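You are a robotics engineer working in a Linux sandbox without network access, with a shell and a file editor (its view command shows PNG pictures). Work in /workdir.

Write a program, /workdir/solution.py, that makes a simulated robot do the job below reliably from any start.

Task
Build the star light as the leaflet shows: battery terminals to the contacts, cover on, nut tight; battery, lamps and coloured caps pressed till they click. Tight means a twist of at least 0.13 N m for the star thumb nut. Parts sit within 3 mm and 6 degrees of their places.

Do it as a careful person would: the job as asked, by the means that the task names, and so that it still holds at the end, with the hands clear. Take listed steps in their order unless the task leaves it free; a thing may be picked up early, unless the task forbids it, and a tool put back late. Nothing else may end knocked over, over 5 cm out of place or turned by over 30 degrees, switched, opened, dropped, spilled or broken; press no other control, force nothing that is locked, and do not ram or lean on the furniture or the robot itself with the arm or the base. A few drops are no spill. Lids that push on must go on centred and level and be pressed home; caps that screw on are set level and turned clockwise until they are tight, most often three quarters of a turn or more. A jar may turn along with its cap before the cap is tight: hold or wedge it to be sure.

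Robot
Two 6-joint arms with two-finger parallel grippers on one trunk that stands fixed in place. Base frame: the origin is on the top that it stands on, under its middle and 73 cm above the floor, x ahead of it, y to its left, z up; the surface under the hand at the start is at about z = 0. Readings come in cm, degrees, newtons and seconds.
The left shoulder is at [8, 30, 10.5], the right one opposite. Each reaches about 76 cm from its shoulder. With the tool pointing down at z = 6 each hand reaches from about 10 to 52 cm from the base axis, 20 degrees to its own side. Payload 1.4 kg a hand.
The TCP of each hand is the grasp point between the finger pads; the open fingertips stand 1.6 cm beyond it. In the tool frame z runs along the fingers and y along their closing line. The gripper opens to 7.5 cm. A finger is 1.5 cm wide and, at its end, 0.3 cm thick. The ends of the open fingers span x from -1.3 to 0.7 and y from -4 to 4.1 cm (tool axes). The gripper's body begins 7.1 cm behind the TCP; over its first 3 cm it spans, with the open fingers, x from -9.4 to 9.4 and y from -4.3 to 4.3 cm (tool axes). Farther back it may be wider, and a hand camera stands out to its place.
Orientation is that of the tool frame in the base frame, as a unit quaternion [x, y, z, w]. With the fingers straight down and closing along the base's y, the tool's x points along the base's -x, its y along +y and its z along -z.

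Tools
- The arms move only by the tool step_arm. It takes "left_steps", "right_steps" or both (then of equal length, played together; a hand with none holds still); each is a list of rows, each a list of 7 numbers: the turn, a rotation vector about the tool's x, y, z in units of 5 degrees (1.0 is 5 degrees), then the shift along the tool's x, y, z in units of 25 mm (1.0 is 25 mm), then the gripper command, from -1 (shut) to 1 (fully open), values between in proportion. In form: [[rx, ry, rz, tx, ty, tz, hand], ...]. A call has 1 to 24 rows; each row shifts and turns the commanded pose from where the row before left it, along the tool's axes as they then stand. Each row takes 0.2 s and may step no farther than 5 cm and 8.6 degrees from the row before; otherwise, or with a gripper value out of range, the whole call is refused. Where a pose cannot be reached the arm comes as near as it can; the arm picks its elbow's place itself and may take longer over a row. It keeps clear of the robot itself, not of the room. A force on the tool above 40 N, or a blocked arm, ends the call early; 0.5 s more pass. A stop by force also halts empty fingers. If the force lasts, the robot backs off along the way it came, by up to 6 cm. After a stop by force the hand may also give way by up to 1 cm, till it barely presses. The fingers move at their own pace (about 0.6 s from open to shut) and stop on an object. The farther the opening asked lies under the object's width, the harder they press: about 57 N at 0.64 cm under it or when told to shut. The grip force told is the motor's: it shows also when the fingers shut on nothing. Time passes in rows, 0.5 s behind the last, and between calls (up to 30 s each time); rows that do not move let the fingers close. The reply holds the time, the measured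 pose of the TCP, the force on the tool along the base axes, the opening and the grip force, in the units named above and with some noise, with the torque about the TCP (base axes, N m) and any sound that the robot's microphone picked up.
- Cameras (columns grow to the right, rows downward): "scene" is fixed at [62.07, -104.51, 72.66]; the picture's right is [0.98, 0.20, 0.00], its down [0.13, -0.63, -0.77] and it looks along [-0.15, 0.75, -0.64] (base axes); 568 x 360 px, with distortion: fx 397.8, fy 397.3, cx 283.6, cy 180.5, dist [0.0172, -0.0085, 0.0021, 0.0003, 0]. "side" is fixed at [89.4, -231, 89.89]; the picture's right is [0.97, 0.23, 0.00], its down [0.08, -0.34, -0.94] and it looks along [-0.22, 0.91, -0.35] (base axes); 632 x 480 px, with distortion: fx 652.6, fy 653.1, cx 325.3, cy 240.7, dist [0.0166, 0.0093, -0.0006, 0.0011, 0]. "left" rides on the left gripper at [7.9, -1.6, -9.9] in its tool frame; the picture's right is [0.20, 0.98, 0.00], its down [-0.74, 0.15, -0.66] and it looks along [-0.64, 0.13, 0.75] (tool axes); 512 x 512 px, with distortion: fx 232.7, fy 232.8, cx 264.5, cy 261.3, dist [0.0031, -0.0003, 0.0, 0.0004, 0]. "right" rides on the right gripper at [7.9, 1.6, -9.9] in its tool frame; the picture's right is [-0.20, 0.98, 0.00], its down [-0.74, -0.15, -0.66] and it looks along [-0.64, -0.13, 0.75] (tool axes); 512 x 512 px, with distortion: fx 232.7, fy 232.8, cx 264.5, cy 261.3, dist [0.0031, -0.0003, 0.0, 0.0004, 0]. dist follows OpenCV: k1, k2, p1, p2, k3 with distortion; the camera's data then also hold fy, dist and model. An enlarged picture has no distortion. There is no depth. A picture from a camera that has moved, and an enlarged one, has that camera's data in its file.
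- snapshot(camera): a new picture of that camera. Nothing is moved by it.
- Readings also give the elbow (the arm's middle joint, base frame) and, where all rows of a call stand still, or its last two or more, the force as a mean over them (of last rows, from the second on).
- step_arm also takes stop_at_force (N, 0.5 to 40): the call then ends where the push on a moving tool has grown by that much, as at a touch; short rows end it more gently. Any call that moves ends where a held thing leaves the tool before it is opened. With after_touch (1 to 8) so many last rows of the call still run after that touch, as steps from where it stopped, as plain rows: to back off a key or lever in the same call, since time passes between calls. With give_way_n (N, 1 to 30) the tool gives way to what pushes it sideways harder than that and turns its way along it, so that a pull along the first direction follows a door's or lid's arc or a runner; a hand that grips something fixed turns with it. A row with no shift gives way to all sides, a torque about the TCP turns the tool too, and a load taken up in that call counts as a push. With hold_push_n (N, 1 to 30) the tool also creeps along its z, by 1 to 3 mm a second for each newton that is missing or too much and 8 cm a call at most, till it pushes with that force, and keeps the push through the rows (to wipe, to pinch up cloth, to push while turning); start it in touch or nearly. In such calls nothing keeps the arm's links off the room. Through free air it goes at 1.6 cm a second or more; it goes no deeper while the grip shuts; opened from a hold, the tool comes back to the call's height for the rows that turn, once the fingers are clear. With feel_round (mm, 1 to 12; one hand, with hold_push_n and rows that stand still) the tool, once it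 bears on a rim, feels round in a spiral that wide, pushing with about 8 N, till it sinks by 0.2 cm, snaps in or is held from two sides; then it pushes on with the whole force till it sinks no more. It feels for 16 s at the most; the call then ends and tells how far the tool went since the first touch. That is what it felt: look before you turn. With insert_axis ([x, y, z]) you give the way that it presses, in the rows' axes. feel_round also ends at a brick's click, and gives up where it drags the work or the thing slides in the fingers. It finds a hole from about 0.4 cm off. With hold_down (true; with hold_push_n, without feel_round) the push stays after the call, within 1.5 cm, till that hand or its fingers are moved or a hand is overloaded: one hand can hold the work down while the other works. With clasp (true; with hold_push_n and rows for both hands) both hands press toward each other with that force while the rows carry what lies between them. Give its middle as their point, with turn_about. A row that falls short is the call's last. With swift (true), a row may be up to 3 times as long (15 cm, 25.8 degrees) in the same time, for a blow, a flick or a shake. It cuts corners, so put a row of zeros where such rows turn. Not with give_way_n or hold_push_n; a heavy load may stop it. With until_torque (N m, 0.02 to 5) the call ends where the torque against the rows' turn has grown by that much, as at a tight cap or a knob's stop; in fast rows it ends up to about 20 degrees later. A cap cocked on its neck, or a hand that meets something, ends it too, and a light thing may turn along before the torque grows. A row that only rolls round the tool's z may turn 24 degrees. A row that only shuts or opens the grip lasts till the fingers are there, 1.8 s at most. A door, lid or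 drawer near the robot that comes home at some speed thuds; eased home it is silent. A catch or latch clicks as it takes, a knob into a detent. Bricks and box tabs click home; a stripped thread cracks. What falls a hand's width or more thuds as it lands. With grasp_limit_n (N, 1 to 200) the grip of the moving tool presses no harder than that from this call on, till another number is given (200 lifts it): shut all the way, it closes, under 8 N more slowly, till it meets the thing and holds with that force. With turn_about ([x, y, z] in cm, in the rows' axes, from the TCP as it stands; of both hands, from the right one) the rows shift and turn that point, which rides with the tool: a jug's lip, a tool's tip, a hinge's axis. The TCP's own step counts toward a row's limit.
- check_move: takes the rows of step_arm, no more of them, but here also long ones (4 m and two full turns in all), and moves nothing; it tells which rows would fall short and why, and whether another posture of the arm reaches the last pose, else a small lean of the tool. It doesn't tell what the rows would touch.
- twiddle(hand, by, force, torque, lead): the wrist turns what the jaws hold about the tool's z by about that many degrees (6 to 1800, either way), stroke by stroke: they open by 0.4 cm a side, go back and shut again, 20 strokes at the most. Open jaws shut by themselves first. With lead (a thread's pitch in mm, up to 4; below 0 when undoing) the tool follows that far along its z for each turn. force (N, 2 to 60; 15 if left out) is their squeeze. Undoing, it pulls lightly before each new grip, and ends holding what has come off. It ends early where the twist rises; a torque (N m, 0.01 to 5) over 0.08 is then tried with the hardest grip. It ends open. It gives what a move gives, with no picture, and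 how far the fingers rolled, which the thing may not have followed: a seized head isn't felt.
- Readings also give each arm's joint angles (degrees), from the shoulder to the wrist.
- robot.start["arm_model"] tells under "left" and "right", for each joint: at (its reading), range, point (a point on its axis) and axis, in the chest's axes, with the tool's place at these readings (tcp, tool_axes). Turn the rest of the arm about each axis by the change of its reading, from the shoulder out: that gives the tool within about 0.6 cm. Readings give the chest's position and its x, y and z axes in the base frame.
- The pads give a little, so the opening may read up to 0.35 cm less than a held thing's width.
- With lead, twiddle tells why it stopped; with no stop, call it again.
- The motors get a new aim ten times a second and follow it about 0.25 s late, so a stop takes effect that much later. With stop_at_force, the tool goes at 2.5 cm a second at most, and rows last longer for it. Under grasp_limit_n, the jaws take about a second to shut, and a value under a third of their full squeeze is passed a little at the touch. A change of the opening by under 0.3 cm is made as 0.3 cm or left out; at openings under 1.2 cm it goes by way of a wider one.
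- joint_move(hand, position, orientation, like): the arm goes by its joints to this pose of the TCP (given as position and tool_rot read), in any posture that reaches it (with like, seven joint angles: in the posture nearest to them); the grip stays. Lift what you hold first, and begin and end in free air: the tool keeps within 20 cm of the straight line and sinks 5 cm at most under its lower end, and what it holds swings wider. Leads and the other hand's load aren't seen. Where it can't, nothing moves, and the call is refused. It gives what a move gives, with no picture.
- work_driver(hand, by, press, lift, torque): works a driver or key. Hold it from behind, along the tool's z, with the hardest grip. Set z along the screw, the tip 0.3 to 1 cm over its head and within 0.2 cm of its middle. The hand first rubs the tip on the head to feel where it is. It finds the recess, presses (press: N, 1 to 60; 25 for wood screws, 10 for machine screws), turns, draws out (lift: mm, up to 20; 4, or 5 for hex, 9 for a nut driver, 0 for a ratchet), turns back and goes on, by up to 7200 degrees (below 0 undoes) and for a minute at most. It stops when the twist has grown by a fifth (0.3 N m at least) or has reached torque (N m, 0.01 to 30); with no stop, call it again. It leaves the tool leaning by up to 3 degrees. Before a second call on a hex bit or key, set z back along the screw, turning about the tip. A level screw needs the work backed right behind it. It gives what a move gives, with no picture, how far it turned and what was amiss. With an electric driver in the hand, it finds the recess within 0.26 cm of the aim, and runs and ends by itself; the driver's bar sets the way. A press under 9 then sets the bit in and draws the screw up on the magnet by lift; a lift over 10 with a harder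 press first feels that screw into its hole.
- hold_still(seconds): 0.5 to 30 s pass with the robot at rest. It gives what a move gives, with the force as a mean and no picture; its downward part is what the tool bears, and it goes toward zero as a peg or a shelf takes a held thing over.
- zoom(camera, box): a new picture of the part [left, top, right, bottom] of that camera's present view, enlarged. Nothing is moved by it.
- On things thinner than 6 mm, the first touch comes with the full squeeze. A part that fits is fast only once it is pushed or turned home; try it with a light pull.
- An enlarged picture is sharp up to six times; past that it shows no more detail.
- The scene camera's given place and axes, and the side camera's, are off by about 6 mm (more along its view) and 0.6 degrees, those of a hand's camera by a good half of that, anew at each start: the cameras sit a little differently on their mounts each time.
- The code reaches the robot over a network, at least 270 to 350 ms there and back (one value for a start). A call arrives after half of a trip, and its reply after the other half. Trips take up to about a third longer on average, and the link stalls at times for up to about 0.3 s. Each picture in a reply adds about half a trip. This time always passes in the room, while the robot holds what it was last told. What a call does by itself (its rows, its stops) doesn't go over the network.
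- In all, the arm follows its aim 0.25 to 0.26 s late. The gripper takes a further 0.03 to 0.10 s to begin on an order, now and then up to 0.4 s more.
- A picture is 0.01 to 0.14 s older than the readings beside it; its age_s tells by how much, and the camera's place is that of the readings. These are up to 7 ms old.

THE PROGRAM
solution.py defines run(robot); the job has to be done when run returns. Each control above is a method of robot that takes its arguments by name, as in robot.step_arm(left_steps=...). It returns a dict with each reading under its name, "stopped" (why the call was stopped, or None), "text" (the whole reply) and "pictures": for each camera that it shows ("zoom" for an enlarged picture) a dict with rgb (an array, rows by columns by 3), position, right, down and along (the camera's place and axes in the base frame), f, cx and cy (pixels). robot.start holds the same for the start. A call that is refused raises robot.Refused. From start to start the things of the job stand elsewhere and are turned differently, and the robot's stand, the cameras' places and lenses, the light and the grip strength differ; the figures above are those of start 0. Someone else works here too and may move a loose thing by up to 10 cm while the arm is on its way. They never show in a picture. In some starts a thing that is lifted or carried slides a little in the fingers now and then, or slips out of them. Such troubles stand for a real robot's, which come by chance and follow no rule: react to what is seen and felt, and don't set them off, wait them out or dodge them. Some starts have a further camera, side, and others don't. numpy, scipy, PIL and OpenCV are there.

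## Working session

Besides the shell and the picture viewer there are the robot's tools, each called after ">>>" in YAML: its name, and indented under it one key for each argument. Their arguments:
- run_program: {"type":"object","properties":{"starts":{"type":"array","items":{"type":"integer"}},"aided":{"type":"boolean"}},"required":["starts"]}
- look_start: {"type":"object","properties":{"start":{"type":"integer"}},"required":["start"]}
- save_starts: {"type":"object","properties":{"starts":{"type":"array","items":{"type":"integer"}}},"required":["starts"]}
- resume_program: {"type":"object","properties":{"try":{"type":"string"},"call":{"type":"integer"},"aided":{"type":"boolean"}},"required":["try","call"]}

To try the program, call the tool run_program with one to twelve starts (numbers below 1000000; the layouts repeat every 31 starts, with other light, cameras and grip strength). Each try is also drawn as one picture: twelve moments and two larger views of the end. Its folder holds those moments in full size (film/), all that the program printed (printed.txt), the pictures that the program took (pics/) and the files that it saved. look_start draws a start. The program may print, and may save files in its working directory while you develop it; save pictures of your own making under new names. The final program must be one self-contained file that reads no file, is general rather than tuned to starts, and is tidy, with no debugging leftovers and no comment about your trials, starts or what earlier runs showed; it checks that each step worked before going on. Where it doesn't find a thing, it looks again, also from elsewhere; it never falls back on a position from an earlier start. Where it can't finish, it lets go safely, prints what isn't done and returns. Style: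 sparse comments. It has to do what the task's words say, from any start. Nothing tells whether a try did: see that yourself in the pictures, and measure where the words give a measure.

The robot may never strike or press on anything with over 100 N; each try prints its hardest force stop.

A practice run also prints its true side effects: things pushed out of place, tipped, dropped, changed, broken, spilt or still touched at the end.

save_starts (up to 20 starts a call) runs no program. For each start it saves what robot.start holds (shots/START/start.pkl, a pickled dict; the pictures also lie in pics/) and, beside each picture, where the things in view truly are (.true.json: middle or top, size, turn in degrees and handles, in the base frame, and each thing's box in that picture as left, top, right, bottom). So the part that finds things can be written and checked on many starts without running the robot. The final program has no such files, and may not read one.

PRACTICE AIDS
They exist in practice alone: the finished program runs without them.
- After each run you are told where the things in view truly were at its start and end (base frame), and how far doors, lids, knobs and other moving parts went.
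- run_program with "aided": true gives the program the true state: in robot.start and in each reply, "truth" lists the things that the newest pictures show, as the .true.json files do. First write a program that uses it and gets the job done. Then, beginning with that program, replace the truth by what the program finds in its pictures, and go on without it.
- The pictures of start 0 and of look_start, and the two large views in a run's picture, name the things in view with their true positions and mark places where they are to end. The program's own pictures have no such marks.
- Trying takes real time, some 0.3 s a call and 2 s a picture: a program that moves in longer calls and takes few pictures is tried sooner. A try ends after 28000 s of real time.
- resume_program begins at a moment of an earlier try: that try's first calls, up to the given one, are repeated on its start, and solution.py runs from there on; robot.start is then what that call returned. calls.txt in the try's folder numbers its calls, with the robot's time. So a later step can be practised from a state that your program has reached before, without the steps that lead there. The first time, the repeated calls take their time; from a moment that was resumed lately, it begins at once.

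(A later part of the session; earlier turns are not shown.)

```bash
cd /workdir && cat src/e_arm.py src/f_parts.py
```

```text
# --------------------------------------------------------------------- arm

FULL_OPEN, GIVE = 7.5, 0.027
PADS, TIPS = 1.1 * Z, 1.6 * Z
CORNERS = np.vstack([grid((-9.5, -4.4, 0.7), (-4.4, 0, 4.4), (-7,)).T, (8.5, 1.6, -10.5)])


class Trouble(Exception):
    """A step did not go as planned."""


class Arm:
    """One arm. Its poses and joint angles are the true ones, in the kit's frame, as far as calibrated."""

    def __init__(self, robot, side):
        self.robot, self.side, self.reply = robot, side, robot.start
        self.base = np.array([6, 30 if side == "left" else -30, 10.5])
        self.told_mount = inv(self.told) @ camera_pose(robot.start["pictures"][side])
        self.kit, self.mount, self.flex = np.eye(4), self.told_mount, np.zeros((2, 6))
        self.opening, self.heard, self.gain, self.at_rest = self.width, "", np.ones(3), False

    def reading(self, name):
        return np.array(self.reply[f"{self.side}_{name}"], float)

    @property
    def told(self):
        return pose(Rotation.from_quat(self.reading("tool_rot")).as_matrix(), self.reading("position"))

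    @property
    def width(self):
        return float(self.reading("grip_width"))

    @property
    def q(self):
        return bent(inverse(self.base, self.told, stretch=True), self.flex)

    @property
    def T(self):
        return self.tool(self.q)

    def motor_joints(self, q):
        guess = 2 * q - bent(q, self.flex)
        return guess + q - bent(guess, self.flex)

    def tool(self, q):
        return inv(self.kit) @ forward(self.base, q)[0]

    def links(self, q):
        return apply(inv(self.kit), forward(self.base, q)[1])

    def joints(self, T, stretch=False):
        return inverse(self.base, self.kit @ T, stretch)

    def leeway(self, q):
        """Degrees to the nearest joint's end; nearness to the robot's mast or the arm's own foot counts alike."""
        T, links = forward(self.base, q)
        hand = np.maximum(np.abs(apply(T, CORNERS) - self.base) - (0, 0, 8), 0)
        room = np.minimum(norm(links[..., 1:, :2]).min(-1) - 9.7, norm(hand).min(-1) - 7.7)
        return np.minimum(leeway(2 * q - bent(q, self.flex)), 4 * np.nan_to_num(room))

    def line(self, A, B):
        return self.joints(blend(A, B, np.linspace(0, 1, int(norm(B[:3, 3] - A[:3, 3]) / 0.5) + 3)), True)

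    def raised(self, T, height, up=Z):
        """Postures from a pose upwards, the tool leaning outwards as far as the joints need it."""
        across = rot(Z, self.joints(T, True)[0] - heading(self.kit[:3, 0])) @ Y
        heights = np.linspace(0, height, int(height / 0.5) + 2)
        q = self.joints(pose(rot(across, -np.arange(50.0)) @ T[:3, :3], T[:3, 3] + heights[:, None, None] * up), True)
        slack = np.minimum(self.leeway(q), min(self.leeway(q[0, 0]), 0.5) - 0.05)
        return q[np.arange(len(q)), slack.round(2).argmax(1)]

    def call(self, control, **arguments):
        try:
            reply = getattr(self.robot, control)(**arguments)
        except self.robot.Refused as refusal:
            raise Trouble(f"{control} was refused: {refusal}") from refusal
        self.heard += str(reply.get("heard", ""))
        return reply

    def send(self, steps, **options):
        """Plays steps (shift and turn in the tool's axes); returns why they were stopped, if they were."""
        grip = float(np.clip(2 * self.opening / FULL_OPEN - 1, -1, 1))
        rows = [[*map(float, np.r_[step[3:] / 5, step[:3] / 2.5]), grip] for step in np.asarray(steps, float)]
        for first in range(0, len(rows), 24):
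            self.reply = self.call("step_arm", **{f"{self.side}_steps": rows[first:first + 24]}, **options)
            self.at_rest = False
            if stopped := self.reply.get("stopped"):
                return stopped
        return None

    def rest(self):
        """Waits for the wrist, which creeps on after a move, and reads the pose anew."""
        if not self.at_rest:
            self.reply, self.at_rest = self.call("hold_still", seconds=0.5), True

    def follow(self, path, speed=4.4, **options):
        """Follows a path of joint angles from where the arm is, easing in and out; speed in cm a row."""
        path = self.motor_joints(np.vstack([self.q, path]))
        poses = forward(self.base, path)[0]
        steps = untwist(inv(poses[:-1]) @ poses[1:])
        time = np.r_[0, np.cumsum(np.maximum(norm(steps[:, :3]) / speed, norm(steps[:, 3:]) / 7.8) + 1e-6)]
        n = int(np.ceil(time[-1] + min(time[-1], 1.7)))
        pace = np.minimum(np.minimum(np.arange(1, n + 1), np.arange(n, 0, -1)) / 2.5, 1)
        marks = np.r_[0, np.cumsum(pace)] / pace.sum() * time[-1]
        poses = forward(self.base, np.array([np.interp(marks, time, a) for a in path.T]).T)[0]
        return self.send(untwist(inv(poses[:-1]) @ poses[1:]), **options)

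    def go(self, T, speed=2.0, **options):
        return self.follow(self.line(self.T, T)[1:], speed, **options)

    def aim(self, T, point, **options):
        """Takes a point of the tool to where it is at the pose T; a turn within the wrist's play is left out."""
        now = self.T
        if norm(untwist(inv(now) @ T)[3:]) < 1.3:
            T = pose(now[:3, :3], apply(T, point) - now[:3, :3] @ point)
        return self.go(T, **options)

    def dip(self, T, point, depth, **options):
        """Takes a point of the tool down through its place at the pose T and `depth` beyond.

        The wrist, whose joints have the most play, stays at rest, and the way down is made by the shoulder alone.
        """
        goal, joint = apply(T, point), np.eye(6)

        def swung(height):
            q = self.q + np.outer(np.linspace(-3, 3, 121), joint[1])
            return q[np.abs(apply(self.tool(q), point)[:, 2] - height).argmin()]

        self.rest()
        for _ in range(6):
            miss = (apply(self.tool(swung(goal[2])), point) - goal) * (1, 1, 0)
            log('  dip', miss, self.miss(T, point)[2].round(2))  #DBG
            if norm(miss) < 0.045:
                break
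            per_degree = apply(self.tool(self.q + joint[:3]), point) - apply(self.T, point)
            if stopped := self.follow(self.q - np.linalg.solve(per_degree.T, miss) @ joint[:3], 0.12, **options):
                return stopped
        return self.follow(swung(goal[2] - depth), 0.3, **options)

    def miss(self, T, point):
        return apply(self.T, point) - apply(T, point)

    def set_opening(self, opening, **options):
        self.opening = opening
        return self.send(np.zeros((1, 6)), **options)

    def push(self, force, rows=6, slide=(0, 0, 0), **options):
        """Presses straight down, however the tool is tilted."""
        step, down = np.r_[slide @ self.T[:3, :3] / rows, 0, 0, 0], [float(c) for c in -self.T[2, :3]]
        return self.send([step] * rows, hold_push_n=force, insert_axis=down, **options)

    def height_over(self, T, point):
        """How far a point of the tool stands above its place at the pose T, allowing for the arm's give."""
        return self.miss(T, point)[2] + GIVE * max(self.reading("ft_force")[2], 0)

    def view(self, picture):
        """Pictures are placed by the tool's reading, so that seeing and moving share their errors."""
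        view = View(picture, self.gain)
        view.T, view.hand = self.T @ self.mount, [Body(hand_solids(self.width), self.T)]
        return view

    def snapshot(self):
        self.rest()
        return self.view(self.call("snapshot", camera=self.side)["pictures"][self.side])

    def zoom(self, point, span):
        """An enlarged picture of about `span` cm round a point."""
        self.rest()
        whole = self.robot.start["pictures"][self.side]
        local = apply(inv(self.T @ self.mount), point)
        size, depth = np.array(whole["rgb"].shape[1::-1]), max(local[2], 1.0)
        half = np.clip(whole["f"] * span / depth / 2, size.min() / 12, size.min() / 2)
        middle = np.clip(local[:2] / depth * whole["f"] + (whole["cx"], whole["cy"]), half, size - half)
        corners = [int(c) for c in np.r_[middle - half, middle - half] + np.array([0, 0, 2, 2]) * int(half)]
        return self.view(self.call("zoom", camera=self.side, box=corners)["pictures"]["zoom"])


class Calibration:
    """Finds the joints' offsets and sag, the camera's mount and the kit's pose from pictures of kit and fingers."""

    SAG = np.array([0, 0.01, 0.011, 0.036, 0.04, 0])
    SPREAD = np.r_[1.5, 1, 1.5, 2.5, 2.5, 2, SAG / 2 + 1e-4, [0.5] * 3, [0.4] * 3, 3, 3, 0.5, 0.6, 0.6, 3]
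    NOISE = np.array([0.06] * 3 + [0.13] * 3)

    def __init__(self, arm, kit):
        self.arm, self.sights, self.tips, self.mat, self.x = arm, [], [], [], np.zeros(24)
        self.first = arm.kit = pose(rot(Z, heading(kit[:3, 0])), (*kit[:2, 3], 0))

    def add(self, view, others=()):
        """Learns from a picture if it shows enough of the kit, and corrects that picture's pose."""
        if len(self.sights) < 3:
            sigma, reaches = [1, 1, 1, 3, 3, 3], (60, 40, 24, 12, 6, 4, 3)
        else:
            sigma, reaches = [0.25] * 3 + [0.5] * 3, (12, 6, 4, 3)
        fit = Fit(KIT, [view], list(others), sigma, view.T, reaches)
        if fit.support < 0.45 or fit.count < 120:
            return False
        cover = np.linalg.inv(fit.information + 1e-3 * np.eye(6)) + np.diag(self.NOISE ** 2)
        told = inverse(self.arm.base, self.arm.told, stretch=True)
        self.sights.append((told, inv(fit.T) @ view.T, np.linalg.cholesky(np.linalg.inv(cover))))
        view.move(inv(fit.T))
        self.add_fingers(view)
        self.x = least_squares(self.errors, self.x, loss="soft_l1", f_scale=2).x
        self.arm.flex, self.arm.mount, self.arm.kit = self.unpack(self.x)
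        if len(self.sights) <= 6:
            self.mat.extend(mat_colours(view) / self.arm.gain)
            self.arm.gain = MAT / np.median(self.mat, axis=0) if len(self.mat) > 50 else self.arm.gain
        return True

    def add_fingers(self, view):
        fingers, bare = Body(fingertip_solids(self.arm.width), view.hand[0].T), copy.copy(view)
        bare.hand = []
        fit = Fit(fingers, [bare], [KIT], [0.4] * 3 + [1e-3] * 3, view.T, (12, 6, 4, 3), step=2)
        log('fingers', round(fit.support, 2), fit.count, apply(inv(view.T) @ fit.T, TIPS))  #DBG
        if fit.support > 0.4:
            self.tips.append(unit(apply(inv(view.T) @ fit.T, TIPS)))

    def unpack(self, x):
        x = x * self.SPREAD
        return (x[:6], self.SAG + x[6:12]), self.arm.told_mount @ twist(x[12:18]), self.first @ twist(x[18:])

    def errors(self, x):
        flex, mount, kit = self.unpack(x)
        told, seen, weights = (np.array(column) for column in zip(*self.sights))
        errors = untwist(inv(forward(self.arm.base, bent(told, flex))[0] @ mount) @ kit @ seen)
        tips = (unit(apply(inv(mount), TIPS)) - np.median(self.tips, axis=0)) / (0.002, 0.005, 1) if self.tips else []
        return np.r_[np.einsum("ni,nij->nj", errors, weights).ravel(), tips, x]
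# ------------------------------------------------------------------- parts

# A way to lie: the part's turn, the turnings-over it then needs, and the lean from which it still falls to lie so.
Rest = namedtuple("Rest", "axis angle turns lean", defaults=(0, 0))


class Kind:
    """A sort of part: shape, main colours, ways to lie, the force to hold it with and points to pinch it at."""

    def __init__(self, name, solids, colours, rests, squeeze, spine=(0 * Z,), is_round=True):
        self.name, self.shape, self.colours, self.is_round = name, Body(solids), colours, is_round
        self.rests, self.squeeze, self.spine = [Rest(*rest) for rest in rests], squeeze, np.array(spine)
        self.spins = pose(rot(Z, np.arange(0, 360, 10))) if is_round else np.eye(4)[None]
        self.skin = np.vstack([skin(solid.points, 0.5) for solid in solids])
        self.radius = norm(self.shape.points).max()
        self.grips, self.widths, self.grip_costs = np.zeros((0, 4, 4)), np.zeros(0), np.zeros(0)

    def add_grips(self, closings, depths, heights=(None,), cost=0.0):
        """Tool poses, in the part's frame, that close along a direction.

        The pads meet it `depth` beyond the TCP, at a height on its z or else where it is widest.
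        """
        for closing, (i, height), (j, depth) in itertools.product(closings, enumerate(heights), enumerate(depths)):
            extent = self.shape.points @ closing
            touched = [self.shape.points[np.abs(extent - end) < 0.02].mean(0) for end in (extent.min(), extent.max())]
            middle = np.mean(touched, 0) if height is None else height * Z
            angles = np.r_[0:360:15, 130, 140, 220, 230] if cost == 0 else np.r_[0:360:15]
            angles = angles[:1] if self.is_round and abs(closing[2]) > 0.99 else angles
            frame = swing(Y, closing) if closing[1] > -0.99 else rot(Z, 180)
            self.grips = np.vstack([self.grips, pose(frame @ rot(Y, angles), middle) @ shift(z=-depth)])
            self.widths = np.r_[self.widths, np.full(len(angles), np.ptp(extent))]
            self.grip_costs = np.r_[self.grip_costs, np.full(len(angles), cost + 0.4 * i + 0.8 * j)]
        return self

    def add_places(self, points, tip, hover, entry, inside):
        """Its places on the star and the point of it that leads.

        Then heights over a place: to line up at, where it may first meet a rim, and under which it has gone in.
        """
        self.places, self.tip = [shift(*point) for point in points], np.array(tip, float)
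        self.hover, self.entry, self.inside = hover, entry, inside
        return self

    def lying(self, R, xy, ground):
        """The pose in which the part, turned so, comes to bear on the ground."""
        points = self.skin @ R.T + (*xy, 0)
        return pose(R, (*xy, (lookup(ground, points) - points[:, 2]).max()))

    def yaws(self, rest, step):
        return [0] if self.is_round and rest.angle % 180 == 0 else range(0, 360, step)

    def layings(self, xy, ground, step):
        """Ways to lay it down, the best first: a cost, the pose to let go in and the pose it comes to rest in."""
        ways = [(12 * rest.turns + (3 + abs(lean) / 15) * (lean != 0), rest, lean)
                for rest in self.rests for lean in {0, rest.lean / 2, -rest.lean / 2, rest.lean, -rest.lean}]
        for cost, rest, lean in sorted(ways, key=lambda way: way[0]):
            for yaw in self.yaws(rest._replace(angle=rest.angle + lean), step):
                yield cost, *(self.lying(rot(Z, yaw) @ rot(rest.axis, rest.angle + a), xy, ground) for a in (lean, 0))

    def tools(self, P, grips):
        """Tool poses for some grips on the part at the pose P: a row for each, a round part spun about its axis."""
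        level = np.arctan2(P[2, 1], P[2, 0]) / DEG if self.is_round and abs(P[2, 2]) < 0.97 else 0.0
        return P @ pose(rot(Z, level)) @ self.spins @ grips[:, None]

    def faces(self, closing):
        """For closing directions in the part's frame, the nearest ones along which pads lie flat on it."""
        if self.is_round:
            return np.stack([unit(closing * (1, 1, 0)), np.where(closing < 0, -1, 1) * Z], -2)
        return np.where(closing < 0, -1, 1)[..., None] * np.eye(3)

    def width(self, closing):
        return np.ptp(closing @ self.shape.points.T, axis=-1)

    def settled(self, in_hand, width):
        """The part's pose in the tool's frame once the fingers have closed to this width and turned it to suit."""
        faces = self.faces(in_hand[1, :3])
        face = faces[np.argmin(np.abs(self.width(faces) - 0.1 - width) + angle_between(faces, in_hand[1, :3]) / 60)]
        if abs(self.width(face) - 0.1 - width) > 0.25:
            return in_hand
        return pose(swing(in_hand[:3, :3] @ face, Y) @ in_hand[:3, :3], in_hand[:3, 3])


def askew(directions, axes, angle):
    return [rot(axis, sign * angle) @ d for d in directions for axis in axes for sign in (1, -1)]


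LAMP = (Kind("lamp", lamp_solids(), [COLLAR, CREAM], [(Y, 90), (Y, 0, 0.5)], 25)
        .add_grips([Y], [1.15, 1.35], [0.1]).add_grips([Z, -Z], [1.1, 1.3], cost=4)
        .add_grips(askew([Y], [X], 15), [1.15], [0], 4)
        .add_places([(*polar(SOCKET_RING, a), SOCKET_TOP + 0.51) for a in SOCKETS.values()], -1.4 * Z, 2.2, 1.1, 0.7))
NUT = (Kind("nut", nut_solids(), [BRASS, (245, 230, 125), (140, 100, 30)], [(Y, 0, 0, 40), (Y, 90, 1)], 25)
       .add_grips([Y], [1.15, 1.4]).add_grips([Z, -Z], [0.8], cost=3)
       .add_places([(STUD_X, 0, FLOOR + 3.0)], -0.7 * Z, 2.1, 1.0, 0.7))
BATTERY = (Kind("battery", battery_solids(), [NAVY, (100, 145, 190)],
                [(X, 0, 0, 44), (X, 90, 1, 20), (X, -90, 1, 20), (X, 180, 2)], 35, np.outer((0, -1, 1.4), X), False)
           .add_grips([Y, -Y], [1.5, 1.7], [0]).add_grips([X, -X, Z, -Z], [1.2], cost=2)
           .add_places([(-0.93, 0, FLOOR + 0.86)], -0.8 * Z, 1.7, 0.6, 0.33))
COVER = (Kind("cover", cover_solids(), [TEAL], [(X, 0, 0, 50), (X, 90, 1), (X, -90, 1)], 25, np.outer((0, -2, 2), X),
              False)
         .add_grips([Y, -Y], [1.3, 1.8]).add_grips([Z, -Z], [0.5], cost=2)
         .add_places([(0, 0, FLOOR + 1.15)], (STUD_X, 0, 1), 3.7, 1.1, 0.45))
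CAPS = {name: Kind(f"{name} cap", cap_solids(colour), [colour], [(Y, 90, 0, 30), (Y, 0), (Y, 180, 1)], 20,
                   np.outer((-0.4, 0.7, -1.2, -1.9), Z))
        .add_grips([Y], [0.5, 1.1], [0.1, -0.7, -1.4]).add_grips([Z, -Z], [-0.4], cost=5)
        .add_grips(askew([Y], [X], 15), [0.7], [-0.4], 4)
        .add_places([(*polar(SOCKET_RING, SOCKETS[name]), FLOOR + 2.26)], -2.2 * Z, 3.8, 1.3, 0.8)
        for name, colour in CAP_COLOURS.items()}


class Part:
    def __init__(self, kind):
        self.kind, self.body, self.in_hand, self.last_seen = kind, None, None, None
        self.place, self.fitted, self.searched = None, False, False
        self.failures, self.tries, self.times_laid, self.times_drawn, self.bad_grips = 0, 0, 0, 0, []

    def put(self, T):
        flip = rot(X, 180 * (self.kind is NUT and T[2, 2] < 0))
        self.body, self.last_seen, self.searched = self.kind.shape.at(T @ pose(flip)), T[:3, 3], False


def terrain(ground, xy, radius):
    """The usual height under a disc, and the way downhill if there is a step in it."""
    a = np.arange(40) * 2.4
    around = radius * np.sqrt(np.arange(40) / 39)[:, None] * np.c_[np.cos(a), np.sin(a)]
    heights = lookup(ground, xy + around)
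    downhill = unit(np.r_[(heights.mean() - heights) @ around, 0]) if np.ptp(heights) > 0.3 else None
    return float(np.median(heights)), downhill


def is_level(ground, kind, T):
    return terrain(ground, T[:2, 3], kind.radius)[1] is None


def mouth(cap, view, others):
    """How clearly the inner rim shows, by which a cap's open end differs from its dome."""
    places, normals, contrast, origin = outline(cap, view, others, 3)
    if not (inner := origin[:, 0] == 1).any():
        return 0.0
    response = edge_response(view, view.project(places[inner]), normals[inner], contrast[inner], 3, 1)
    return inner.mean() * max(nearest_edges(response, 3)[1].mean() - 0.2, 0)


def rated(fit, kind, views, others):
    body = kind.shape.at(fit.T)
    agreement = np.mean([likeness(body, view, others)[1] for view in views] or 0)
    fit.kind, fit.merit = kind, (fit.support * agreement) ** 0.5
    if kind in CAPS.values() and views:
        fit.merit += mouth(body, views[0], others)
    return fit


def refit(kind, T, views, others, ground, reaches=(12, 6, 4, 3), spread=0.5, turn=12.0, scale=22, height=0.04):
    """Fits a part that lies on the ground near the pose T."""
    views = [crop for view in views if (crop := view.crop(T[:3, 3], 2 * kind.radius + 5, scale))]
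    height, lean = (height, 0.7) if is_level(ground, kind, T) else (0.2, min(turn, 10.0))
    fit = Fit(kind.shape.at(T), views, others, [spread, spread, height, lean, lean, turn],
              reaches=reaches, slack=0.06, step=4)
    return rated(fit, kind, views, others)


def identify(kind, view, point, others, ground):
    """The best of all ways in which a part may lie where the view shows a point."""
    scale, pixel, fits = 31 / kind.radius ** 0.8, view.project(point), []
    level, downhill = terrain(ground, point[:2], kind.radius + 0.3)
    leans = [np.eye(3)] if downhill is None else rot(np.cross(Z, downhill), np.array([0, 20, 48]))
    for rest, lean in itertools.product(kind.rests, leans):
        for yaw in kind.yaws(rest, 30):
            R = lean @ rot(Z, yaw) @ rot(rest.axis, rest.angle)
            low = level - (kind.skin @ R[2]).min()
            T = kind.lying(R, view.onto(pixel, low)[0, :2], ground)
            T[:3, 3] = view.onto(pixel, min(T[2, 3], low + 0.5))[0]
            fits.append(refit(kind, T, [view], others, ground, (20, 10, 5, 3), 0.25 * kind.radius + 0.2, 15, scale))
    fits.sort(key=lambda fit: -fit.merit)
    return max((refit(kind, fit.T, [view], others, ground, (10, 5, 4, 3), 0.2, 6, 1.5 * scale) for fit in fits[:6]),
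               key=lambda fit: fit.merit)


def candidates(view, kinds, others, ground):
    """Patches of the parts' colours that nothing known accounts for: kind and place, likeliest first."""
    coarse = grid(*(np.arange(1.5, n, 4) for n in view.size[::-1])).T[:, ::-1]
    expected = cast([KEEP_OUT] + others + view.hand, view.T[:3, 3], view.rays(coarse))[1]

    def where(*colours):
        mask = np.any([(expected == colour).all(1) for colour in colours], 0).reshape(-1, (view.size[0] + 2) // 4)
        return cv2.resize(mask.astype(np.uint8), tuple(view.size), interpolation=cv2.INTER_NEAREST)

    def grown(mask):
        return cv2.dilate(mask, np.ones((7, 7))).astype(bool)

    smooth = cv2.GaussianBlur(view.rgb, (0, 0), 1)
    tones, table, found = tone(smooth), where(MAT, WOOD, WHITE, GREY) & ~grown(where(GOLD)), []
    as_ground = np.min([misfit(tones, colour, 0.7, 1.2) for colour in (MAT, WOOD, (165, 135, 85), BLACK, WHITE)], 0)
    for kind in kinds:
        off = np.min([misfit(tones, colour, 0.85, 1.3) for colour in kind.colours], 0)
        if kind is LAMP:
            palest = smooth.min(-1)
            pale = cv2.morphologyEx(palest, cv2.MORPH_TOPHAT, np.ones((31, 31)))
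            beside_dark = cv2.erode(smooth[..., 0], np.ones((21, 21))) < 175
            mask = (pale > 25) & (palest > 140) & (off < 0.04) & beside_dark & ~grown(where(WHITE, GREY))
            yellow = (smooth[..., 0] + smooth[..., 1]) / 2 - smooth[..., 2]
            on_star = where(WHITE, GREY).astype(bool)
            if on_star.any():
                mask |= on_star & (yellow > np.median(yellow[on_star]) + 16) & (off < 0.04)
            off = 0.1 - pale / 1000
        else:
            mask = off < np.minimum(as_ground, 0.08)
        mask = cv2.morphologyEx(mask.astype(np.uint8) & table, cv2.MORPH_OPEN, np.ones((3, 3)))
        count, labels, stats, middles = cv2.connectedComponentsWithStats(mask)
        for k in range(1, count):
            point = view.onto(middles[k], BOARD_TOP + kind.radius / 2)[0]
            size = np.log(stats[k, cv2.CC_STAT_AREA] / view.scale(point) ** 2 / (1.3 * kind.radius ** 2))
            longest = stats[k, 2:4].max() / view.scale(point)
            if size > -1.8 and longest < 4 * kind.radius and view.scale(point) > 3.5 and lookup(ground, point) < 5:
                found.append((abs(size) + 30 * off[labels == k].mean() + 3 * (kind is LAMP), kind, point))
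    return [entry[1:] for entry in sorted(found, key=lambda entry: entry[0])]
```

```bash
cd /workdir && cat src/g_bench.py src/h_plan.py src/i_find.py
```

```text
# --------------------------------------------------------- moving and looking

def wrist_turns(azimuth, tilts, sides, rolls):
    """Tool orientations as the wrist makes them: tilted outwards, sideways, and rolled."""
    tilt, side, roll = grid(tilts, sides, rolls)
    return rot(Z, azimuth) @ rot(Y, 180 - tilt) @ rot(X, side) @ rot(Z, roll)


def effort(q, other):
    return (np.abs(q - other) * (1.5, 1.5, 1, 1, 1, 0.8)).max(-1)


class Bench:
    """The working arm and what it knows of the table."""

    def __init__(self, robot):
        self.robot, self.arm = robot, Arm(robot, "right")
        self.parts = [Part(kind) for kind in (BATTERY, COVER, NUT, *[LAMP] * 5, *CAPS.values())]
        self.star, self.ground = STAR, np.zeros(CELLS, np.float32)
        self.sag, self.empty_spots = 0.0, []
        self.held = self.calibration = self.perches = self.lookouts = self.stand = None

    def bodies(self, without=None):
        return [part.body for part in self.parts if part.body and part is not without and part is not self.held]

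    def scenery(self, without=None):
        return [self.star, BOARD, self.stand] + self.bodies(without)

    def space(self, without=None):
        return Space(self.ground, self.bodies(without))

    def azimuth(self, point):
        return heading(point - apply(inv(self.arm.kit), self.arm.base))

    def clear(self, q, space, margin):
        """Which of these postures keep the margin, with the load, from all that stands about."""
        arm, good = self.arm, self.arm.leeway(q) > -2.5
        T = arm.tool(q[good])
        rooms = space.hand_rooms(T, max(arm.opening, arm.width), 0, margin)
        free = (np.minimum(*rooms) > margin) & (space.link_room(arm.links(q[good])) > 0)
        if self.held:
            free &= space.room(apply(T @ self.held.in_hand, self.held.kind.skin), margin) > margin
        good[good] = free
        return good

    def route(self, T):
        """Up, across and down, as low as is safe."""
        space, up, down = self.space(), self.arm.raised(self.arm.T, 18), self.arm.raised(T, 18)

        def across(a, b):
            return np.linspace(a, b, int(effort(a, b) / 1.5) + 2)

        for margin in (1.5, 0.6):
            first = [int(self.clear(path, space, margin).argmax()) for path in (up, down)]
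            for extra in (0, 3, 6, 10, 16, 24, 36):
                a, b = up[:first[0] + extra + 1], down[:first[1] + extra + 1]
                if self.clear(middle := across(a[-1], b[-1]), space, margin).all():
                    return np.vstack([a, middle, b[::-1]])
            for via in self.perches[np.argsort(effort(self.perches, up[-1]) + effort(self.perches, down[-1]))[:40]]:
                if self.clear(middle := np.vstack([across(up[-1], via), across(via, down[-1])]), space, margin).all():
                    return np.vstack([up, middle, down[::-1]])
        raise Trouble("no free way")

    def travel(self, T):
        if stopped := self.arm.follow(self.route(T)):
            raise Trouble(f"stopped on the way: {stopped}")

    def viewpoints(self, target, distances, steep=50):
        """Free postures from which the hand's camera has the target above the fingers."""
        arm = self.arm
        R = wrist_turns(self.azimuth(target), range(0, 61, 15), range(-48, 49, 16), range(-105, 106, 30))
        ray = arm.mount[:3, :3] @ unit((0, -0.35, 1))
        R = R[(R @ ray)[:, 2] < -np.sin(steep * DEG)]
        q = arm.joints(np.vstack([pose(R, target - R @ (arm.mount[:3, 3] + d * ray)) for d in distances]))
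        q = q[arm.leeway(q) > 3]
        return q[self.clear(q, self.space(), 3.0)]

    def in_sight(self, q, points):
        """For each posture and point, the pixels to a cm at which the camera sees it, or 0."""
        local = apply(inv(self.arm.tool(q) @ self.arm.mount), points)
        u, v = (local[..., k] / np.maximum(local[..., 2], 1e-3) for k in (0, 1))
        free = (np.abs(u) < 0.95) & (v > -1) & (v < -0.15) & (local[..., 2] > 5)
        return free * self.robot.start["pictures"][self.arm.side]["f"] / np.maximum(norm(local), 1)

    def park_other_arm(self):
        arm = Arm(self.robot, "left")
        lifted = arm.raised(arm.T, 11)
        arm.follow(np.vstack([lifted, np.linspace(lifted[-1], (40, 0, 80, 70, 90, 0), 30)]))

    def first_sight_of_kit(self):
        """The kit's rough pose, from a fixed camera or else from the hand's."""
        arm, fixed = self.arm, [name for name in ("scene", "side") if name in self.robot.start["pictures"]]
        T, support = find_kit(View(self.robot.start["pictures"]["scene"]))
        if support > 0.45:
            return T
        arm.follow(arm.raised(arm.T, 11))
        for q in ((-65, -10, 85, 75, 90, 0), (-20, -10, 70, 80, 50, 100), (15, 0, 65, 80, 50, 100)):
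            arm.follow(np.linspace(arm.q, q, 30))
            for name in fixed + [arm.side]:
                T, support = find_kit(View(self.robot.snapshot(camera=name)["pictures"][name]))
                if support > 0.45:
                    return T
        raise Trouble("the star was not found")

    def lay_ground(self):
        self.ground[:], self.stand = 0, STAND.at(inv(self.arm.kit))
        for body in (self.star, BOARD, KEEP_OUT, self.stand):
            stamp(self.ground, body)

    def calibrate(self):
        arm = self.arm
        self.calibration = Calibration(arm, self.first_sight_of_kit())
        self.lay_ground()
        choices = self.perches = self.viewpoints(FLOOR * Z, (27, 34), steep=48)
        taken = []
        for _ in range(12):
            novelty = np.min([norm(choices - q) for q in taken], 0) if taken else 0
            q = choices[np.argmax(novelty - 0.6 * effort(choices, arm.q))]
            self.travel(arm.tool(q))
            taken.append(q)
            self.calibration.add(arm.snapshot())
            if len(self.calibration.sights) >= 6:
                return self.lay_ground()
        raise Trouble("the star was not seen well enough")
# ---------------------------------------------------------------- planning

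# Room left beside the part and round the fingers, and what a tight fit costs.
CLEARANCES = ((1.6, 0.6, 0.0), (1.0, 0.4, 1.0), (0.7, 0.2, 3.0), (0.45, 0.0, 7.0))
STAGES = [(-19, -5), (19, -5), (-22, -10), (22, -10), (0, -12), (-25, -3), (26, -3), (-22, 3), (23, 3), (-28, -9),
          (-16, -2), (16, -2), (0, -22), (-8, -21), (8, -21), (16, -21)]


def way_up(T):
    """Upwards, as nearly as the fingers can slide off a part."""
    return unit(Z - T[..., 2:3, 1] * T[..., :3, 1])


Grip = namedtuple("Grip", "cost T opening width direct")


class Choice:
    """For each row of tool poses: the best of them, its cost and the opening it allows.

    `dislike` gives an added cost for postures.
    """

    def __init__(self, arm, space, T, widths, wanted=True, dislike=None):
        cost, extra = np.full(T.shape[:2], np.inf), np.zeros(T.shape[:2])
        at = np.argwhere((T[..., 2, 2] < -0.4) & (np.abs(T[..., 2, 1]) < 0.66) & np.reshape(wanted, (-1, 1)))
        q = arm.joints(T[tuple(at.T)])
        leeway = arm.leeway(q)
        at, q, leeway = (a[leeway > 1.5] for a in (at, q, leeway))
        at, q, leeway = (a[space.link_room(arm.links(q)) > 0] for a in (at, q, leeway))
        poses = T[tuple(at.T)]
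        base = 6 * np.abs(poses[:, 2, 1]) + 1.5 * (1 + poses[:, 2, 2]) + (np.maximum(18 - leeway, 0) / 9) ** 2
        base += dislike(q) if dislike else effort(q, arm.q) / 300
        for opening, margin, price in CLEARANCES[::-1]:
            body_room, finger_room = space.hand_rooms(poses, widths[at[:, 0]], opening, margin)
            free = (body_room > 0.1) & (finger_room > 0.1) & (widths[at[:, 0]] + opening < FULL_OPEN + 0.3)
            at, poses, base = at[free], poses[free], base[free]
            cost[tuple(at.T)], extra[tuple(at.T)] = base + price + 3 * np.maximum(0.9 - body_room[free], 0), opening
        best = np.arange(len(T)), cost.argmin(1)
        self.cost, self.T, self.widths = cost[best], T[best], widths
        self.opening = np.minimum(widths + extra[best], FULL_OPEN)

    def best(self, more=0.0):
        k = np.argmin(cost := self.cost + more)
        return k, Grip(cost[k], self.T[k], self.opening[k], self.widths[k], False)


def odd_grip(arm, space, kind, P, azimuth, dislike):
    """The best of many less tidy grips, for a part that is hard to get at: askew, or with the very fingertips."""
    R = wrist_turns(azimuth, range(-12, 66, 3), range(-48, 49, 8), range(-112, 113, 7))
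    R = R[(R[:, 2, 2] < -0.4) & (np.abs(R[:, 2, 1]) < 0.66)]
    closing = R[:, :, 1] @ P[:3, :3]
    extent, askance = closing @ kind.shape.points.T, angle_between(kind.faces(closing), closing[:, None]).min(1)
    half_height, best = np.ptp(kind.shape.points @ P[2, :3]) / 2, Grip(np.inf, None, 0, 0, False)
    for (i, rise), (j, point) in itertools.product(enumerate((-0.3, 0, 0.17, 0.33)), enumerate(kind.spine)):
        across = (extent.max(1) + extent.min(1)) / 2 - closing @ point
        tips = apply(P, point) + rise * half_height * Z + across[:, None] * R[:, :, 1]
        price = 8 + askance / 5 + i * (i + 1) / 1.5 + 0.4 * j
        choice = Choice(arm, space, pose(R, tips - R @ TIPS)[:, None], np.ptp(extent, axis=1), price < best.cost, dislike)
        best = min(best, choice.best(price)[1], key=lambda grip: grip.cost)
    return best
# ----------------------------------------------------------- finding parts

SPOTS = np.c_[grid(np.arange(-52, 55, 3), np.arange(-33, 24, 3)).T, np.ones(36 * 19)]
SURE = 0.36


class Finder(Bench):
    """Keeps track of where the loose parts lie."""

    def loose(self):
        return [part for part in self.parts if part.body and part.place is None and part is not self.held]

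    def missing(self):
        return [part for part in self.parts if not part.body and part is not self.held]

    def close_up(self, kind, point):
        return self.arm.zoom(point, 2 * kind.radius + 5)

    def confirm(self, part):
        """Takes a close look at a part where it was last seen; forgets it if it is gone.

        From a flat angle the look can't follow a big move, but shows how wrong the arm is about the table's height.
        """
        kind, others, T = part.kind, self.scenery(part), part.body.T
        view = self.close_up(kind, part.body.p)
        flat, scale = view.steepness(part.body.p) < 0.6, 40 / kind.radius ** 0.8
        stayed = refit(kind, T, [view], others, self.ground, (16, 8, 4, 3), 0.2, 2.5, scale, 0.25 if flat else 0.04)
        moved = stayed if stayed.merit > 0.75 else identify(kind, view, part.body.p, others, self.ground)
        fit, part.body = moved if moved.merit > max(stayed.merit + 0.08, SURE - 0.04) else stayed, None
        log('confirm', kind.name, round(stayed.merit, 2), round(moved.merit, 2), untwist(inv(T) @ fit.T), fit.T[:3, 3], fit.T[2, :3]); dump(view, 'confirm', [kind.shape.at(fit.T)], others, start=T, kind=kind.name)  #DBG
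        jumped = norm(fit.T[:3, 3] - T[:3, 3]) > 1.2 or angle_between(fit.T[:3, 2], T[:3, 2]) > 25
        if fit.merit < 0.22 or flat and jumped and fit is not stayed:
            return False
        seen = refit(kind, fit.T, [view], others, self.ground, (6, 4, 3), 0.1, 2, 1.4 * scale).T
        self.sag = seen[2, 3] - T[2, 3] if flat and fit is stayed else 0.0
        part.put(shift(z=-self.sag) @ seen)
        return True

    def examine(self, view, focus=None):
        """Checks the known parts against a picture, and looks closely at what may be a missing or moved one."""
        seen = []
        for part in self.loose():
            others = self.scenery(part)
            near = view.scale(part.body.p) > 5.5 and view.steepness(part.body.p) > 0.4
            if near and likeness(part.body, view, others)[0] > 0.75:
                fit = refit(part.kind, part.body.T, [view], others, self.ground, (10, 5, 3), 0.3, 8, 14)
                if fit.merit > SURE - 0.06 and norm(fit.T[:3, 3] - part.body.p) < 0.7 or self.confirm(part):
                    seen.append(part)
        found, tried = candidates(view, {part.kind for part in self.parts}, self.scenery(), self.ground), []
        for kind, point in found:
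            wanted = any(part.kind is kind for part in self.missing()) or focus is not None and norm(point - focus) < 9
            known = any(norm((point - part.body.p)[:2]) < part.kind.radius for part in self.parts if part.body)
            if not wanted or known or sum(norm((point - spot)[:2]) < 1.5 for spot in self.empty_spots) > 1:
                continue
            if view.steepness(point) < 0.4 or any(norm(point - other) < 1 for other in tried):
                continue
            if identify(kind, view, point, self.scenery(), self.ground).merit < 0.25:
                continue
            tried.append(point)
            close = self.close_up(kind, point)
            fit = max((identify(rival, close, place, self.scenery(), self.ground) for rival, place in found
                       if norm(place - point) < 2.5), key=lambda fit: fit.merit)
            unseen = [part for part in self.missing() + self.loose() if part.kind is fit.kind and part not in seen]
            log('cand', kind.name, point, fit.kind.name, round(fit.merit, 2), len(unseen))  #DBG
            if unseen and fit.merit > SURE + 0.05 * (fit.kind is not LAMP):
                part = min(unseen, key=lambda part: norm(part.body.p - point) if part.body else 0)
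                if not part.body or fit.merit > 0.55:
                    part.put(fit.T)
                    seen.append(part)
                    dump(close, 'found', [part.body], self.scenery(part))  #DBG

    def survey(self, enough, looks=16):
        """Looks round, from ever new places, until `enough` holds."""
        arm, times = self.arm, np.zeros(len(SPOTS))
        if self.lookouts is None:
            targets = [np.array([x, y, 1]) for x in (-34, -22, 0, 22, 36) for y in (-16, -4, 8, 16)]
            self.lookouts = np.vstack([self.viewpoints(target, (22, 27, 33), 42) for target in targets])
        choices = self.lookouts[::len(self.lookouts) // 1500 + 1]
        sight = np.clip((self.in_sight(choices, SPOTS) - 5) / 2, 0, 1)
        steep = unit(apply(arm.tool(choices), arm.mount[:3, 3])[:, None] - SPOTS)[..., 2]
        sight *= np.clip((steep - 0.45) / 0.35, 0, 1)
        for _ in range(looks):
            if enough():
                return
            worth = sum(self.whereabouts(part) for part in self.missing()) * 0.25 ** times
            k = np.argmax(sight @ worth / (150 + effort(choices, arm.q)))
            self.travel(arm.tool(choices[k]))
            view = arm.snapshot()
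            if self.star is STAR:
                self.calibration.add(view, self.bodies())
            log('survey', choices[k], [p.kind.name for p in self.missing()])  #DBG
            self.examine(view)
            times += sight[k]
            sight[effort(choices, choices[k]) < 20] = 0

    @staticmethod
    def whereabouts(part):
        """How likely a missing part is to lie at each spot."""
        if part.last_seen is not None:
            weight = 1 / (1 + (norm((SPOTS - part.last_seen)[:, :2]) / 9) ** 4)
        else:
            off_mat = norm(np.maximum(np.abs(SPOTS[:, :2] - (0, 1)) - (34, 16), 0))
            weight = np.where(np.abs(SPOTS[:, 0]) > 15, 1, 0.15) / (1 + (off_mat / 8) ** 3)
        return weight / weight.sum()
```

```bash
cd /workdir && cat src/j_handle.py
```

```text
# ---------------------------------------------------------- handling parts

SHORT, EMPTY = shift(z=0.3), 0.7


class Handler(Finder):
    """Takes parts up, turns them over and sets them down."""

    def final_grips(self, kind):
        """The grips in which a part can be fitted."""
        down = kind.grips[:, 2, 2]
        return (kind.grip_costs < 1.9) & (down < (-0.999 if kind in (BATTERY, COVER, NUT) else -0.5))

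    def free_places(self, kind):
        return [place for place in kind.places if not any(part.place is place for part in self.parts)]

    def goal(self, place):
        """A pose just short of a place: the fingers have to be free that far."""
        return SHORT @ self.star.T @ place

    def grips_at(self, kind, P, space, wanted=True, dislike=None):
        return Choice(self.arm, space, kind.tools(P, kind.grips), kind.widths, wanted, dislike)

    def cost_to_fit(self, kind, space):
        return np.min([self.grips_at(kind, self.goal(place), space, self.final_grips(kind)).cost
                       for place in self.free_places(kind)], 0)

    def stages(self, part, space):
        """Free places to set a part down on, the roomiest first."""
        spots = np.array(STAGES, float)
        level = lookup(self.ground, spots)
        room = [sum(space.room(np.r_[spot, z][None], radius) > -0.2 for radius in (2.6, 3.6, 5, 7))
                for spot, z in zip(spots, level)]
        way = norm(spots - part.last_seen[:2])
        order = np.argsort(way / 20 + np.arange(len(spots)) / 10 + (level < 0.5) - room)
        return [spots[k] for k in order if room[k] >= 2]

    def onward(self, kind, P, space, direct):
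        """What it costs to fit a part that has been laid down at the pose P."""
        return min((self.grips_at(kind, P, space, np.isfinite(direct)).cost + kind.grip_costs + direct).min(), 15)

    def plan(self, part, space, chosen=None):
        """The best grip on a part; one that was chosen before is not given up lightly."""
        arm, kind, P = self.arm, part.kind, part.body.T

        def dislike(q):
            change = effort(q, arm.q) / 100 if chosen is None else np.minimum(effort(q, arm.joints(chosen, True)) / 5, 4)
            return change + sum(4 * (effort(q, bad) < 22) for bad in part.bad_grips)

        here, direct = self.grips_at(kind, P, space, True, dislike), self.cost_to_fit(kind, space)
        bare, detour, regrip = Space(self.ground, []), np.full(len(direct), np.inf), np.inf
        for price, release, laid in kind.layings(STAGES[-1], self.ground, 90):
            price += 6 + 3 * part.times_laid
            if price > (here.cost + kind.grip_costs + np.minimum(direct, detour)).min():
                break
            price += self.onward(kind, laid, bare, direct)
            there = self.grips_at(kind, SHORT @ release, bare, np.isfinite(here.cost))
            detour, regrip = np.minimum(detour, price + np.minimum(there.cost, 10) / 2), min(regrip, price)
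        k, grip = here.best(kind.grip_costs + np.minimum(direct, detour))
        if grip.cost > regrip + 10 and not here.cost.min() < 6:
            odd = odd_grip(arm, space, kind, P, self.azimuth(P[:3, 3]), dislike)
            if odd.cost + regrip < grip.cost:
                return odd._replace(cost=odd.cost + regrip)
        return grip._replace(direct=direct[k] <= detour[k])

    def above(self, T, height):
        return self.arm.tool(self.arm.raised(T, height, way_up(T))[-1])

    def lower(self, T, point, heights=(2.2, 1.1, 0.5), within=0.07):
        """Comes down on a pose in steps, each of which corrects what the soft joints left."""
        arm, up = self.arm, way_up(T)
        for height in heights:
            if arm.aim(self.above(T, height), point, stop_at_force=15):
                return False
            log('  lower', height, arm.miss(T, point), untwist(inv(T) @ arm.T)[3:], arm.reading('ft_force'))  #DBG
        for _ in range(3):
            if norm(np.cross(arm.miss(T, point), up)) < within:
                break
            arm.aim(self.above(T, heights[-1]), point, stop_at_force=15)
            log('  lower+', arm.miss(T, point), untwist(inv(T) @ arm.T)[3:])  #DBG
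        return True

    def lift(self, height):
        T = self.arm.T
        return self.arm.follow(self.arm.raised(T, height, way_up(T)), 2)

    def pick(self, part, grip):
        """Looks at a part again from just above it and takes it up; tells whether it can be fitted in that grip."""
        arm, kind = self.arm, part.kind
        change = np.full(6, np.inf)
        for _ in range(5):
            arm.opening = min(grip.opening + 1.5, FULL_OPEN)
            if norm(change[:3]) > 1.5 or norm(change[3:]) > 15:
                self.travel(self.above(grip.T, max(6.8 - grip.T[2, 3] - 1.6 * grip.T[2, 2], 4)))
            if norm(change[:3]) < 2 and norm(change[3:]) < 45:
                break
            P, before = part.body.T, grip
            self.examine(arm.snapshot(), part.body.p)
            if not part.body or not self.confirm(part):
                part.bad_grips.append(arm.joints(grip.T, True))
                raise Trouble(f"the {kind.name} has moved")
            grip, moved = self.plan(part, self.space(part), grip.T), part.body.p - P[:3, 3]
            if not np.isfinite(grip.cost):
                if norm(moved) > 0.5:
                    raise Trouble(f"no grip on the {kind.name}")
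                grip = before._replace(T=shift(*moved) @ before.T)
            change = untwist(inv(before.T) @ grip.T)
            log('plan', kind.name, round(grip.cost, 1), 'open', round(grip.opening, 2), 'width', round(grip.width, 2), grip.direct, 'tool z', grip.T[:3, 2], 'y', grip.T[:3, 1], change)  #DBG
        else:
            raise Trouble(f"no settled grip on the {kind.name}")
        part.bad_grips.append(arm.joints(grip.T, True))
        self.grasp(part, grip, shift(z=self.sag), kind.squeeze)
        part.body, part.bad_grips = None, []
        self.lift(4)
        return grip.direct

    def grasp(self, part, grip, error, squeeze):
        """Comes down round a part from just above it and closes the fingers; `error` is what the last look showed."""
        arm, kind, T, P = self.arm, part.kind, error @ grip.T, error @ part.body.T
        arm.opening = grip.opening
        for _ in range(3 if self.lower(T, PADS) else 0):
            if arm.aim(T, PADS, stop_at_force=12) or arm.miss(T, PADS)[2] < 0.12:
                break
        log('  at grip', arm.miss(T, PADS), untwist(inv(T) @ arm.T)[3:], arm.reading('ft_force'))  #DBG
        if arm.miss(T, PADS)[2] > 0.4:
            raise Trouble(f"the fingers did not get down to the {kind.name}")
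        arm.set_opening(0, grasp_limit_n=squeeze)
        part.in_hand = kind.settled(inv(arm.T) @ P, arm.width)
        part.in_hand[1, 3] = (inv(T) @ P)[1, 3]
        log('  closed', arm.width, round(grip.width, 2), arm.reading('grasp_force'), arm.miss(T, PADS))  #DBG
        if arm.width < EMPTY and part.place is None:
            self.empty_spots.append(part.body.p)
            part.body = None
        if not 1.0 < arm.width < grip.width + 0.5:
            raise Trouble(f"the {kind.name} was not gripped")
        self.held, part.tries = part, 0

    def draw_nearer(self, part):
        """Lays the side of a finger on the far end of a part that lies too far off, and pulls it towards the arm."""
        arm, azimuth = self.arm, self.azimuth(part.body.p)
        outwards, arm.opening = rot(Z, azimuth) @ X, 0
        R = wrist_turns(azimuth, (67, 70, 73, 76), (0, -10, 10), (90, -90))
        part.times_drawn += 1

        def touches():
            axis, points = part.body.T[:3, 2] * (1, 1, 0), part.body.points @ part.body.T[:3, :3].T
            away = unit(axis * (axis @ outwards)) if abs(axis @ outwards) > 0.6 else outwards
            top = points[points[:, 2] > points[:, 2].max() - 0.1]
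            end = part.body.p + (top @ away).max() * away + (top[:, 2].max() + 0.8) * Z
            return np.vstack([pose(R, end + beyond * outwards - R @ TIPS) for beyond in (1.8, 1.2, 0.6, 0)]), away

        q = arm.joints(touches()[0])
        if not (free := self.clear(q, self.space(part), 0.6) & (arm.leeway(q) > 2)).any():
            return
        self.travel(shift(z=3) @ touches()[0][free.argmax()])
        if self.confirm(part):
            T, away = touches()
            T = shift(z=self.sag) @ T[free.argmax()]
            for height in (1.5, 0):
                arm.aim(shift(z=height) @ T, TIPS, stop_at_force=15)
                log('  over', arm.miss(T, TIPS), arm.reading('ft_force'), arm.q, free.argmax())  #DBG
            arm.push(3)
            log('  touch', arm.miss(T, TIPS), arm.reading('ft_force'), arm.q)  #DBG
            arm.push(3, 10, -4.8 * away)
            log('  drawn', arm.miss(T, TIPS), arm.reading('ft_force'), arm.q)  #DBG
            arm.go(shift(z=4) @ arm.T)
            part.body = None

    def check_grip(self):
        if self.arm.width < EMPTY:
            raise Trouble(f"the {self.held.kind.name} slipped out")

    def look_in_hand(self):
        """Measures how the held part sits in the fingers; a big slip is believed only where it shows clearly."""
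        self.check_grip()
        arm, part = self.arm, self.held
        kind, others = part.kind, self.scenery()
        view = self.close_up(kind, apply(arm.T, part.in_hand[:3, 3]))
        tool = view.hand[0].T
        pads, start = tool @ pose(rot(Y, -36), PADS), tool @ part.in_hand

        def fitted(T, reaches, sigma, scale):
            crop = view.crop(T[:3, 3], 2 * kind.radius + 4, scale / kind.radius ** 0.7)
            return rated(Fit(kind.shape.at(T), [crop], others, sigma, pads, reaches, step=4), kind, [crop], others)

        firm = np.array([0.25, 0.06, 0.04 * kind.radius ** 0.5, 0.6, 1, 0.6])
        fit = fitted(start, (20, 10, 6, 4, 3), firm, 50)
        log('in hand', kind.name, round(fit.merit, 2), round(fit.support, 2), fit.move, 'at', (inv(tool) @ fit.T)[:3, 3], arm.width)  #DBG
        if fit.merit < 0.6:
            turns = [pads @ pose(rot(axis, angle)) @ inv(pads) @ start for axis in (X, Y, Z) for angle in (-25, 25)]
            slipped = max((fitted(T, (24, 12, 6, 4, 3), [0.5, 0.1, 0.3, 7, 15, 7], 35) for T in [start] + turns),
                          key=lambda fit: fit.merit)
            slipped = fitted(slipped.T, (6, 4, 3), 2 * firm, 50)
            log('   or', round(slipped.merit, 2), round(slipped.support, 2), untwist(inv(pads) @ slipped.T @ inv(start) @ pads))  #DBG
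            fit = slipped if slipped.merit > max(fit.merit + 0.17, 0.45) else fit
        if kind in CAPS.values():
            over = fitted(fit.T @ pose(rot(X, 180), -0.8 * Z), (16, 8, 4, 3), [0.5, 0.1, 0.5, 7, 10, 7], 35)
            log('   over', round(over.merit, 2))  #DBG
            fit = over if over.merit > max(fit.merit + 0.04, 0.6) else fit
        dump(view, 'hand', [kind.shape.at(fit.T)], others, start=start)  #DBG
        if fit.support > 0.22:
            part.in_hand = inv(tool) @ fit.T

    def holding_at(self, P, space, dislike=None):
        """The best way to hold the held part at the pose P."""
        T = self.held.kind.tools(P, inv(self.held.in_hand)[None])
        return Choice(self.arm, space, T, np.array([self.arm.width]), True, dislike).best()[1]

    def set_down(self):
        """Lays the held part where the next grip on it is a good one."""
        self.check_grip()
        arm, part, space = self.arm, self.held, self.space()
        kind, direct, least, best = part.kind, self.cost_to_fit(part.kind, space), np.inf, None
        for rank, spot in enumerate(self.stages(part, space)[:6]):
            anyhow = [kind.lying(rot(Z, yaw) @ rot(X, 180) @ part.in_hand[:3, :3], spot, self.ground)
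                      for yaw in range(0, 360, 40)]
            for price, release, P in itertools.chain(kind.layings(spot, self.ground, 20), ((45, P, P) for P in anyhow)):
                if price >= least:
                    break
                grip = self.holding_at(SHORT @ release, space)
                cost = price + rank / 2 + grip.cost
                if cost < least and (cost := cost + self.onward(kind, P, space, direct)) < least:
                    least, best = cost, (grip, P)
            if least < 7 + 3 * rank:
                break
        if not best:
            raise Trouble(f"no place to set the {kind.name} down")
        grip, P = best
        log('set down', kind.name, round(least, 1), P[:3, 3], P[2, :3], grip.T[:3, 2], (grip.T @ part.in_hand)[2, :3])  #DBG
        T = inv(SHORT) @ grip.T
        self.travel(self.above(T, 2.5))
        self.lower(T, part.in_hand[:3, 3], (1.0,), 0.5)
        arm.aim(T, part.in_hand[:3, 3], stop_at_force=8)
        self.check_grip()
        part.put(P)
        part.times_laid += 1
        self.let_go(grip.opening)

    def let_go(self, opening):
        self.arm.set_opening(min(opening, FULL_OPEN))
        self.held = None
        self.lift(4.5)
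```

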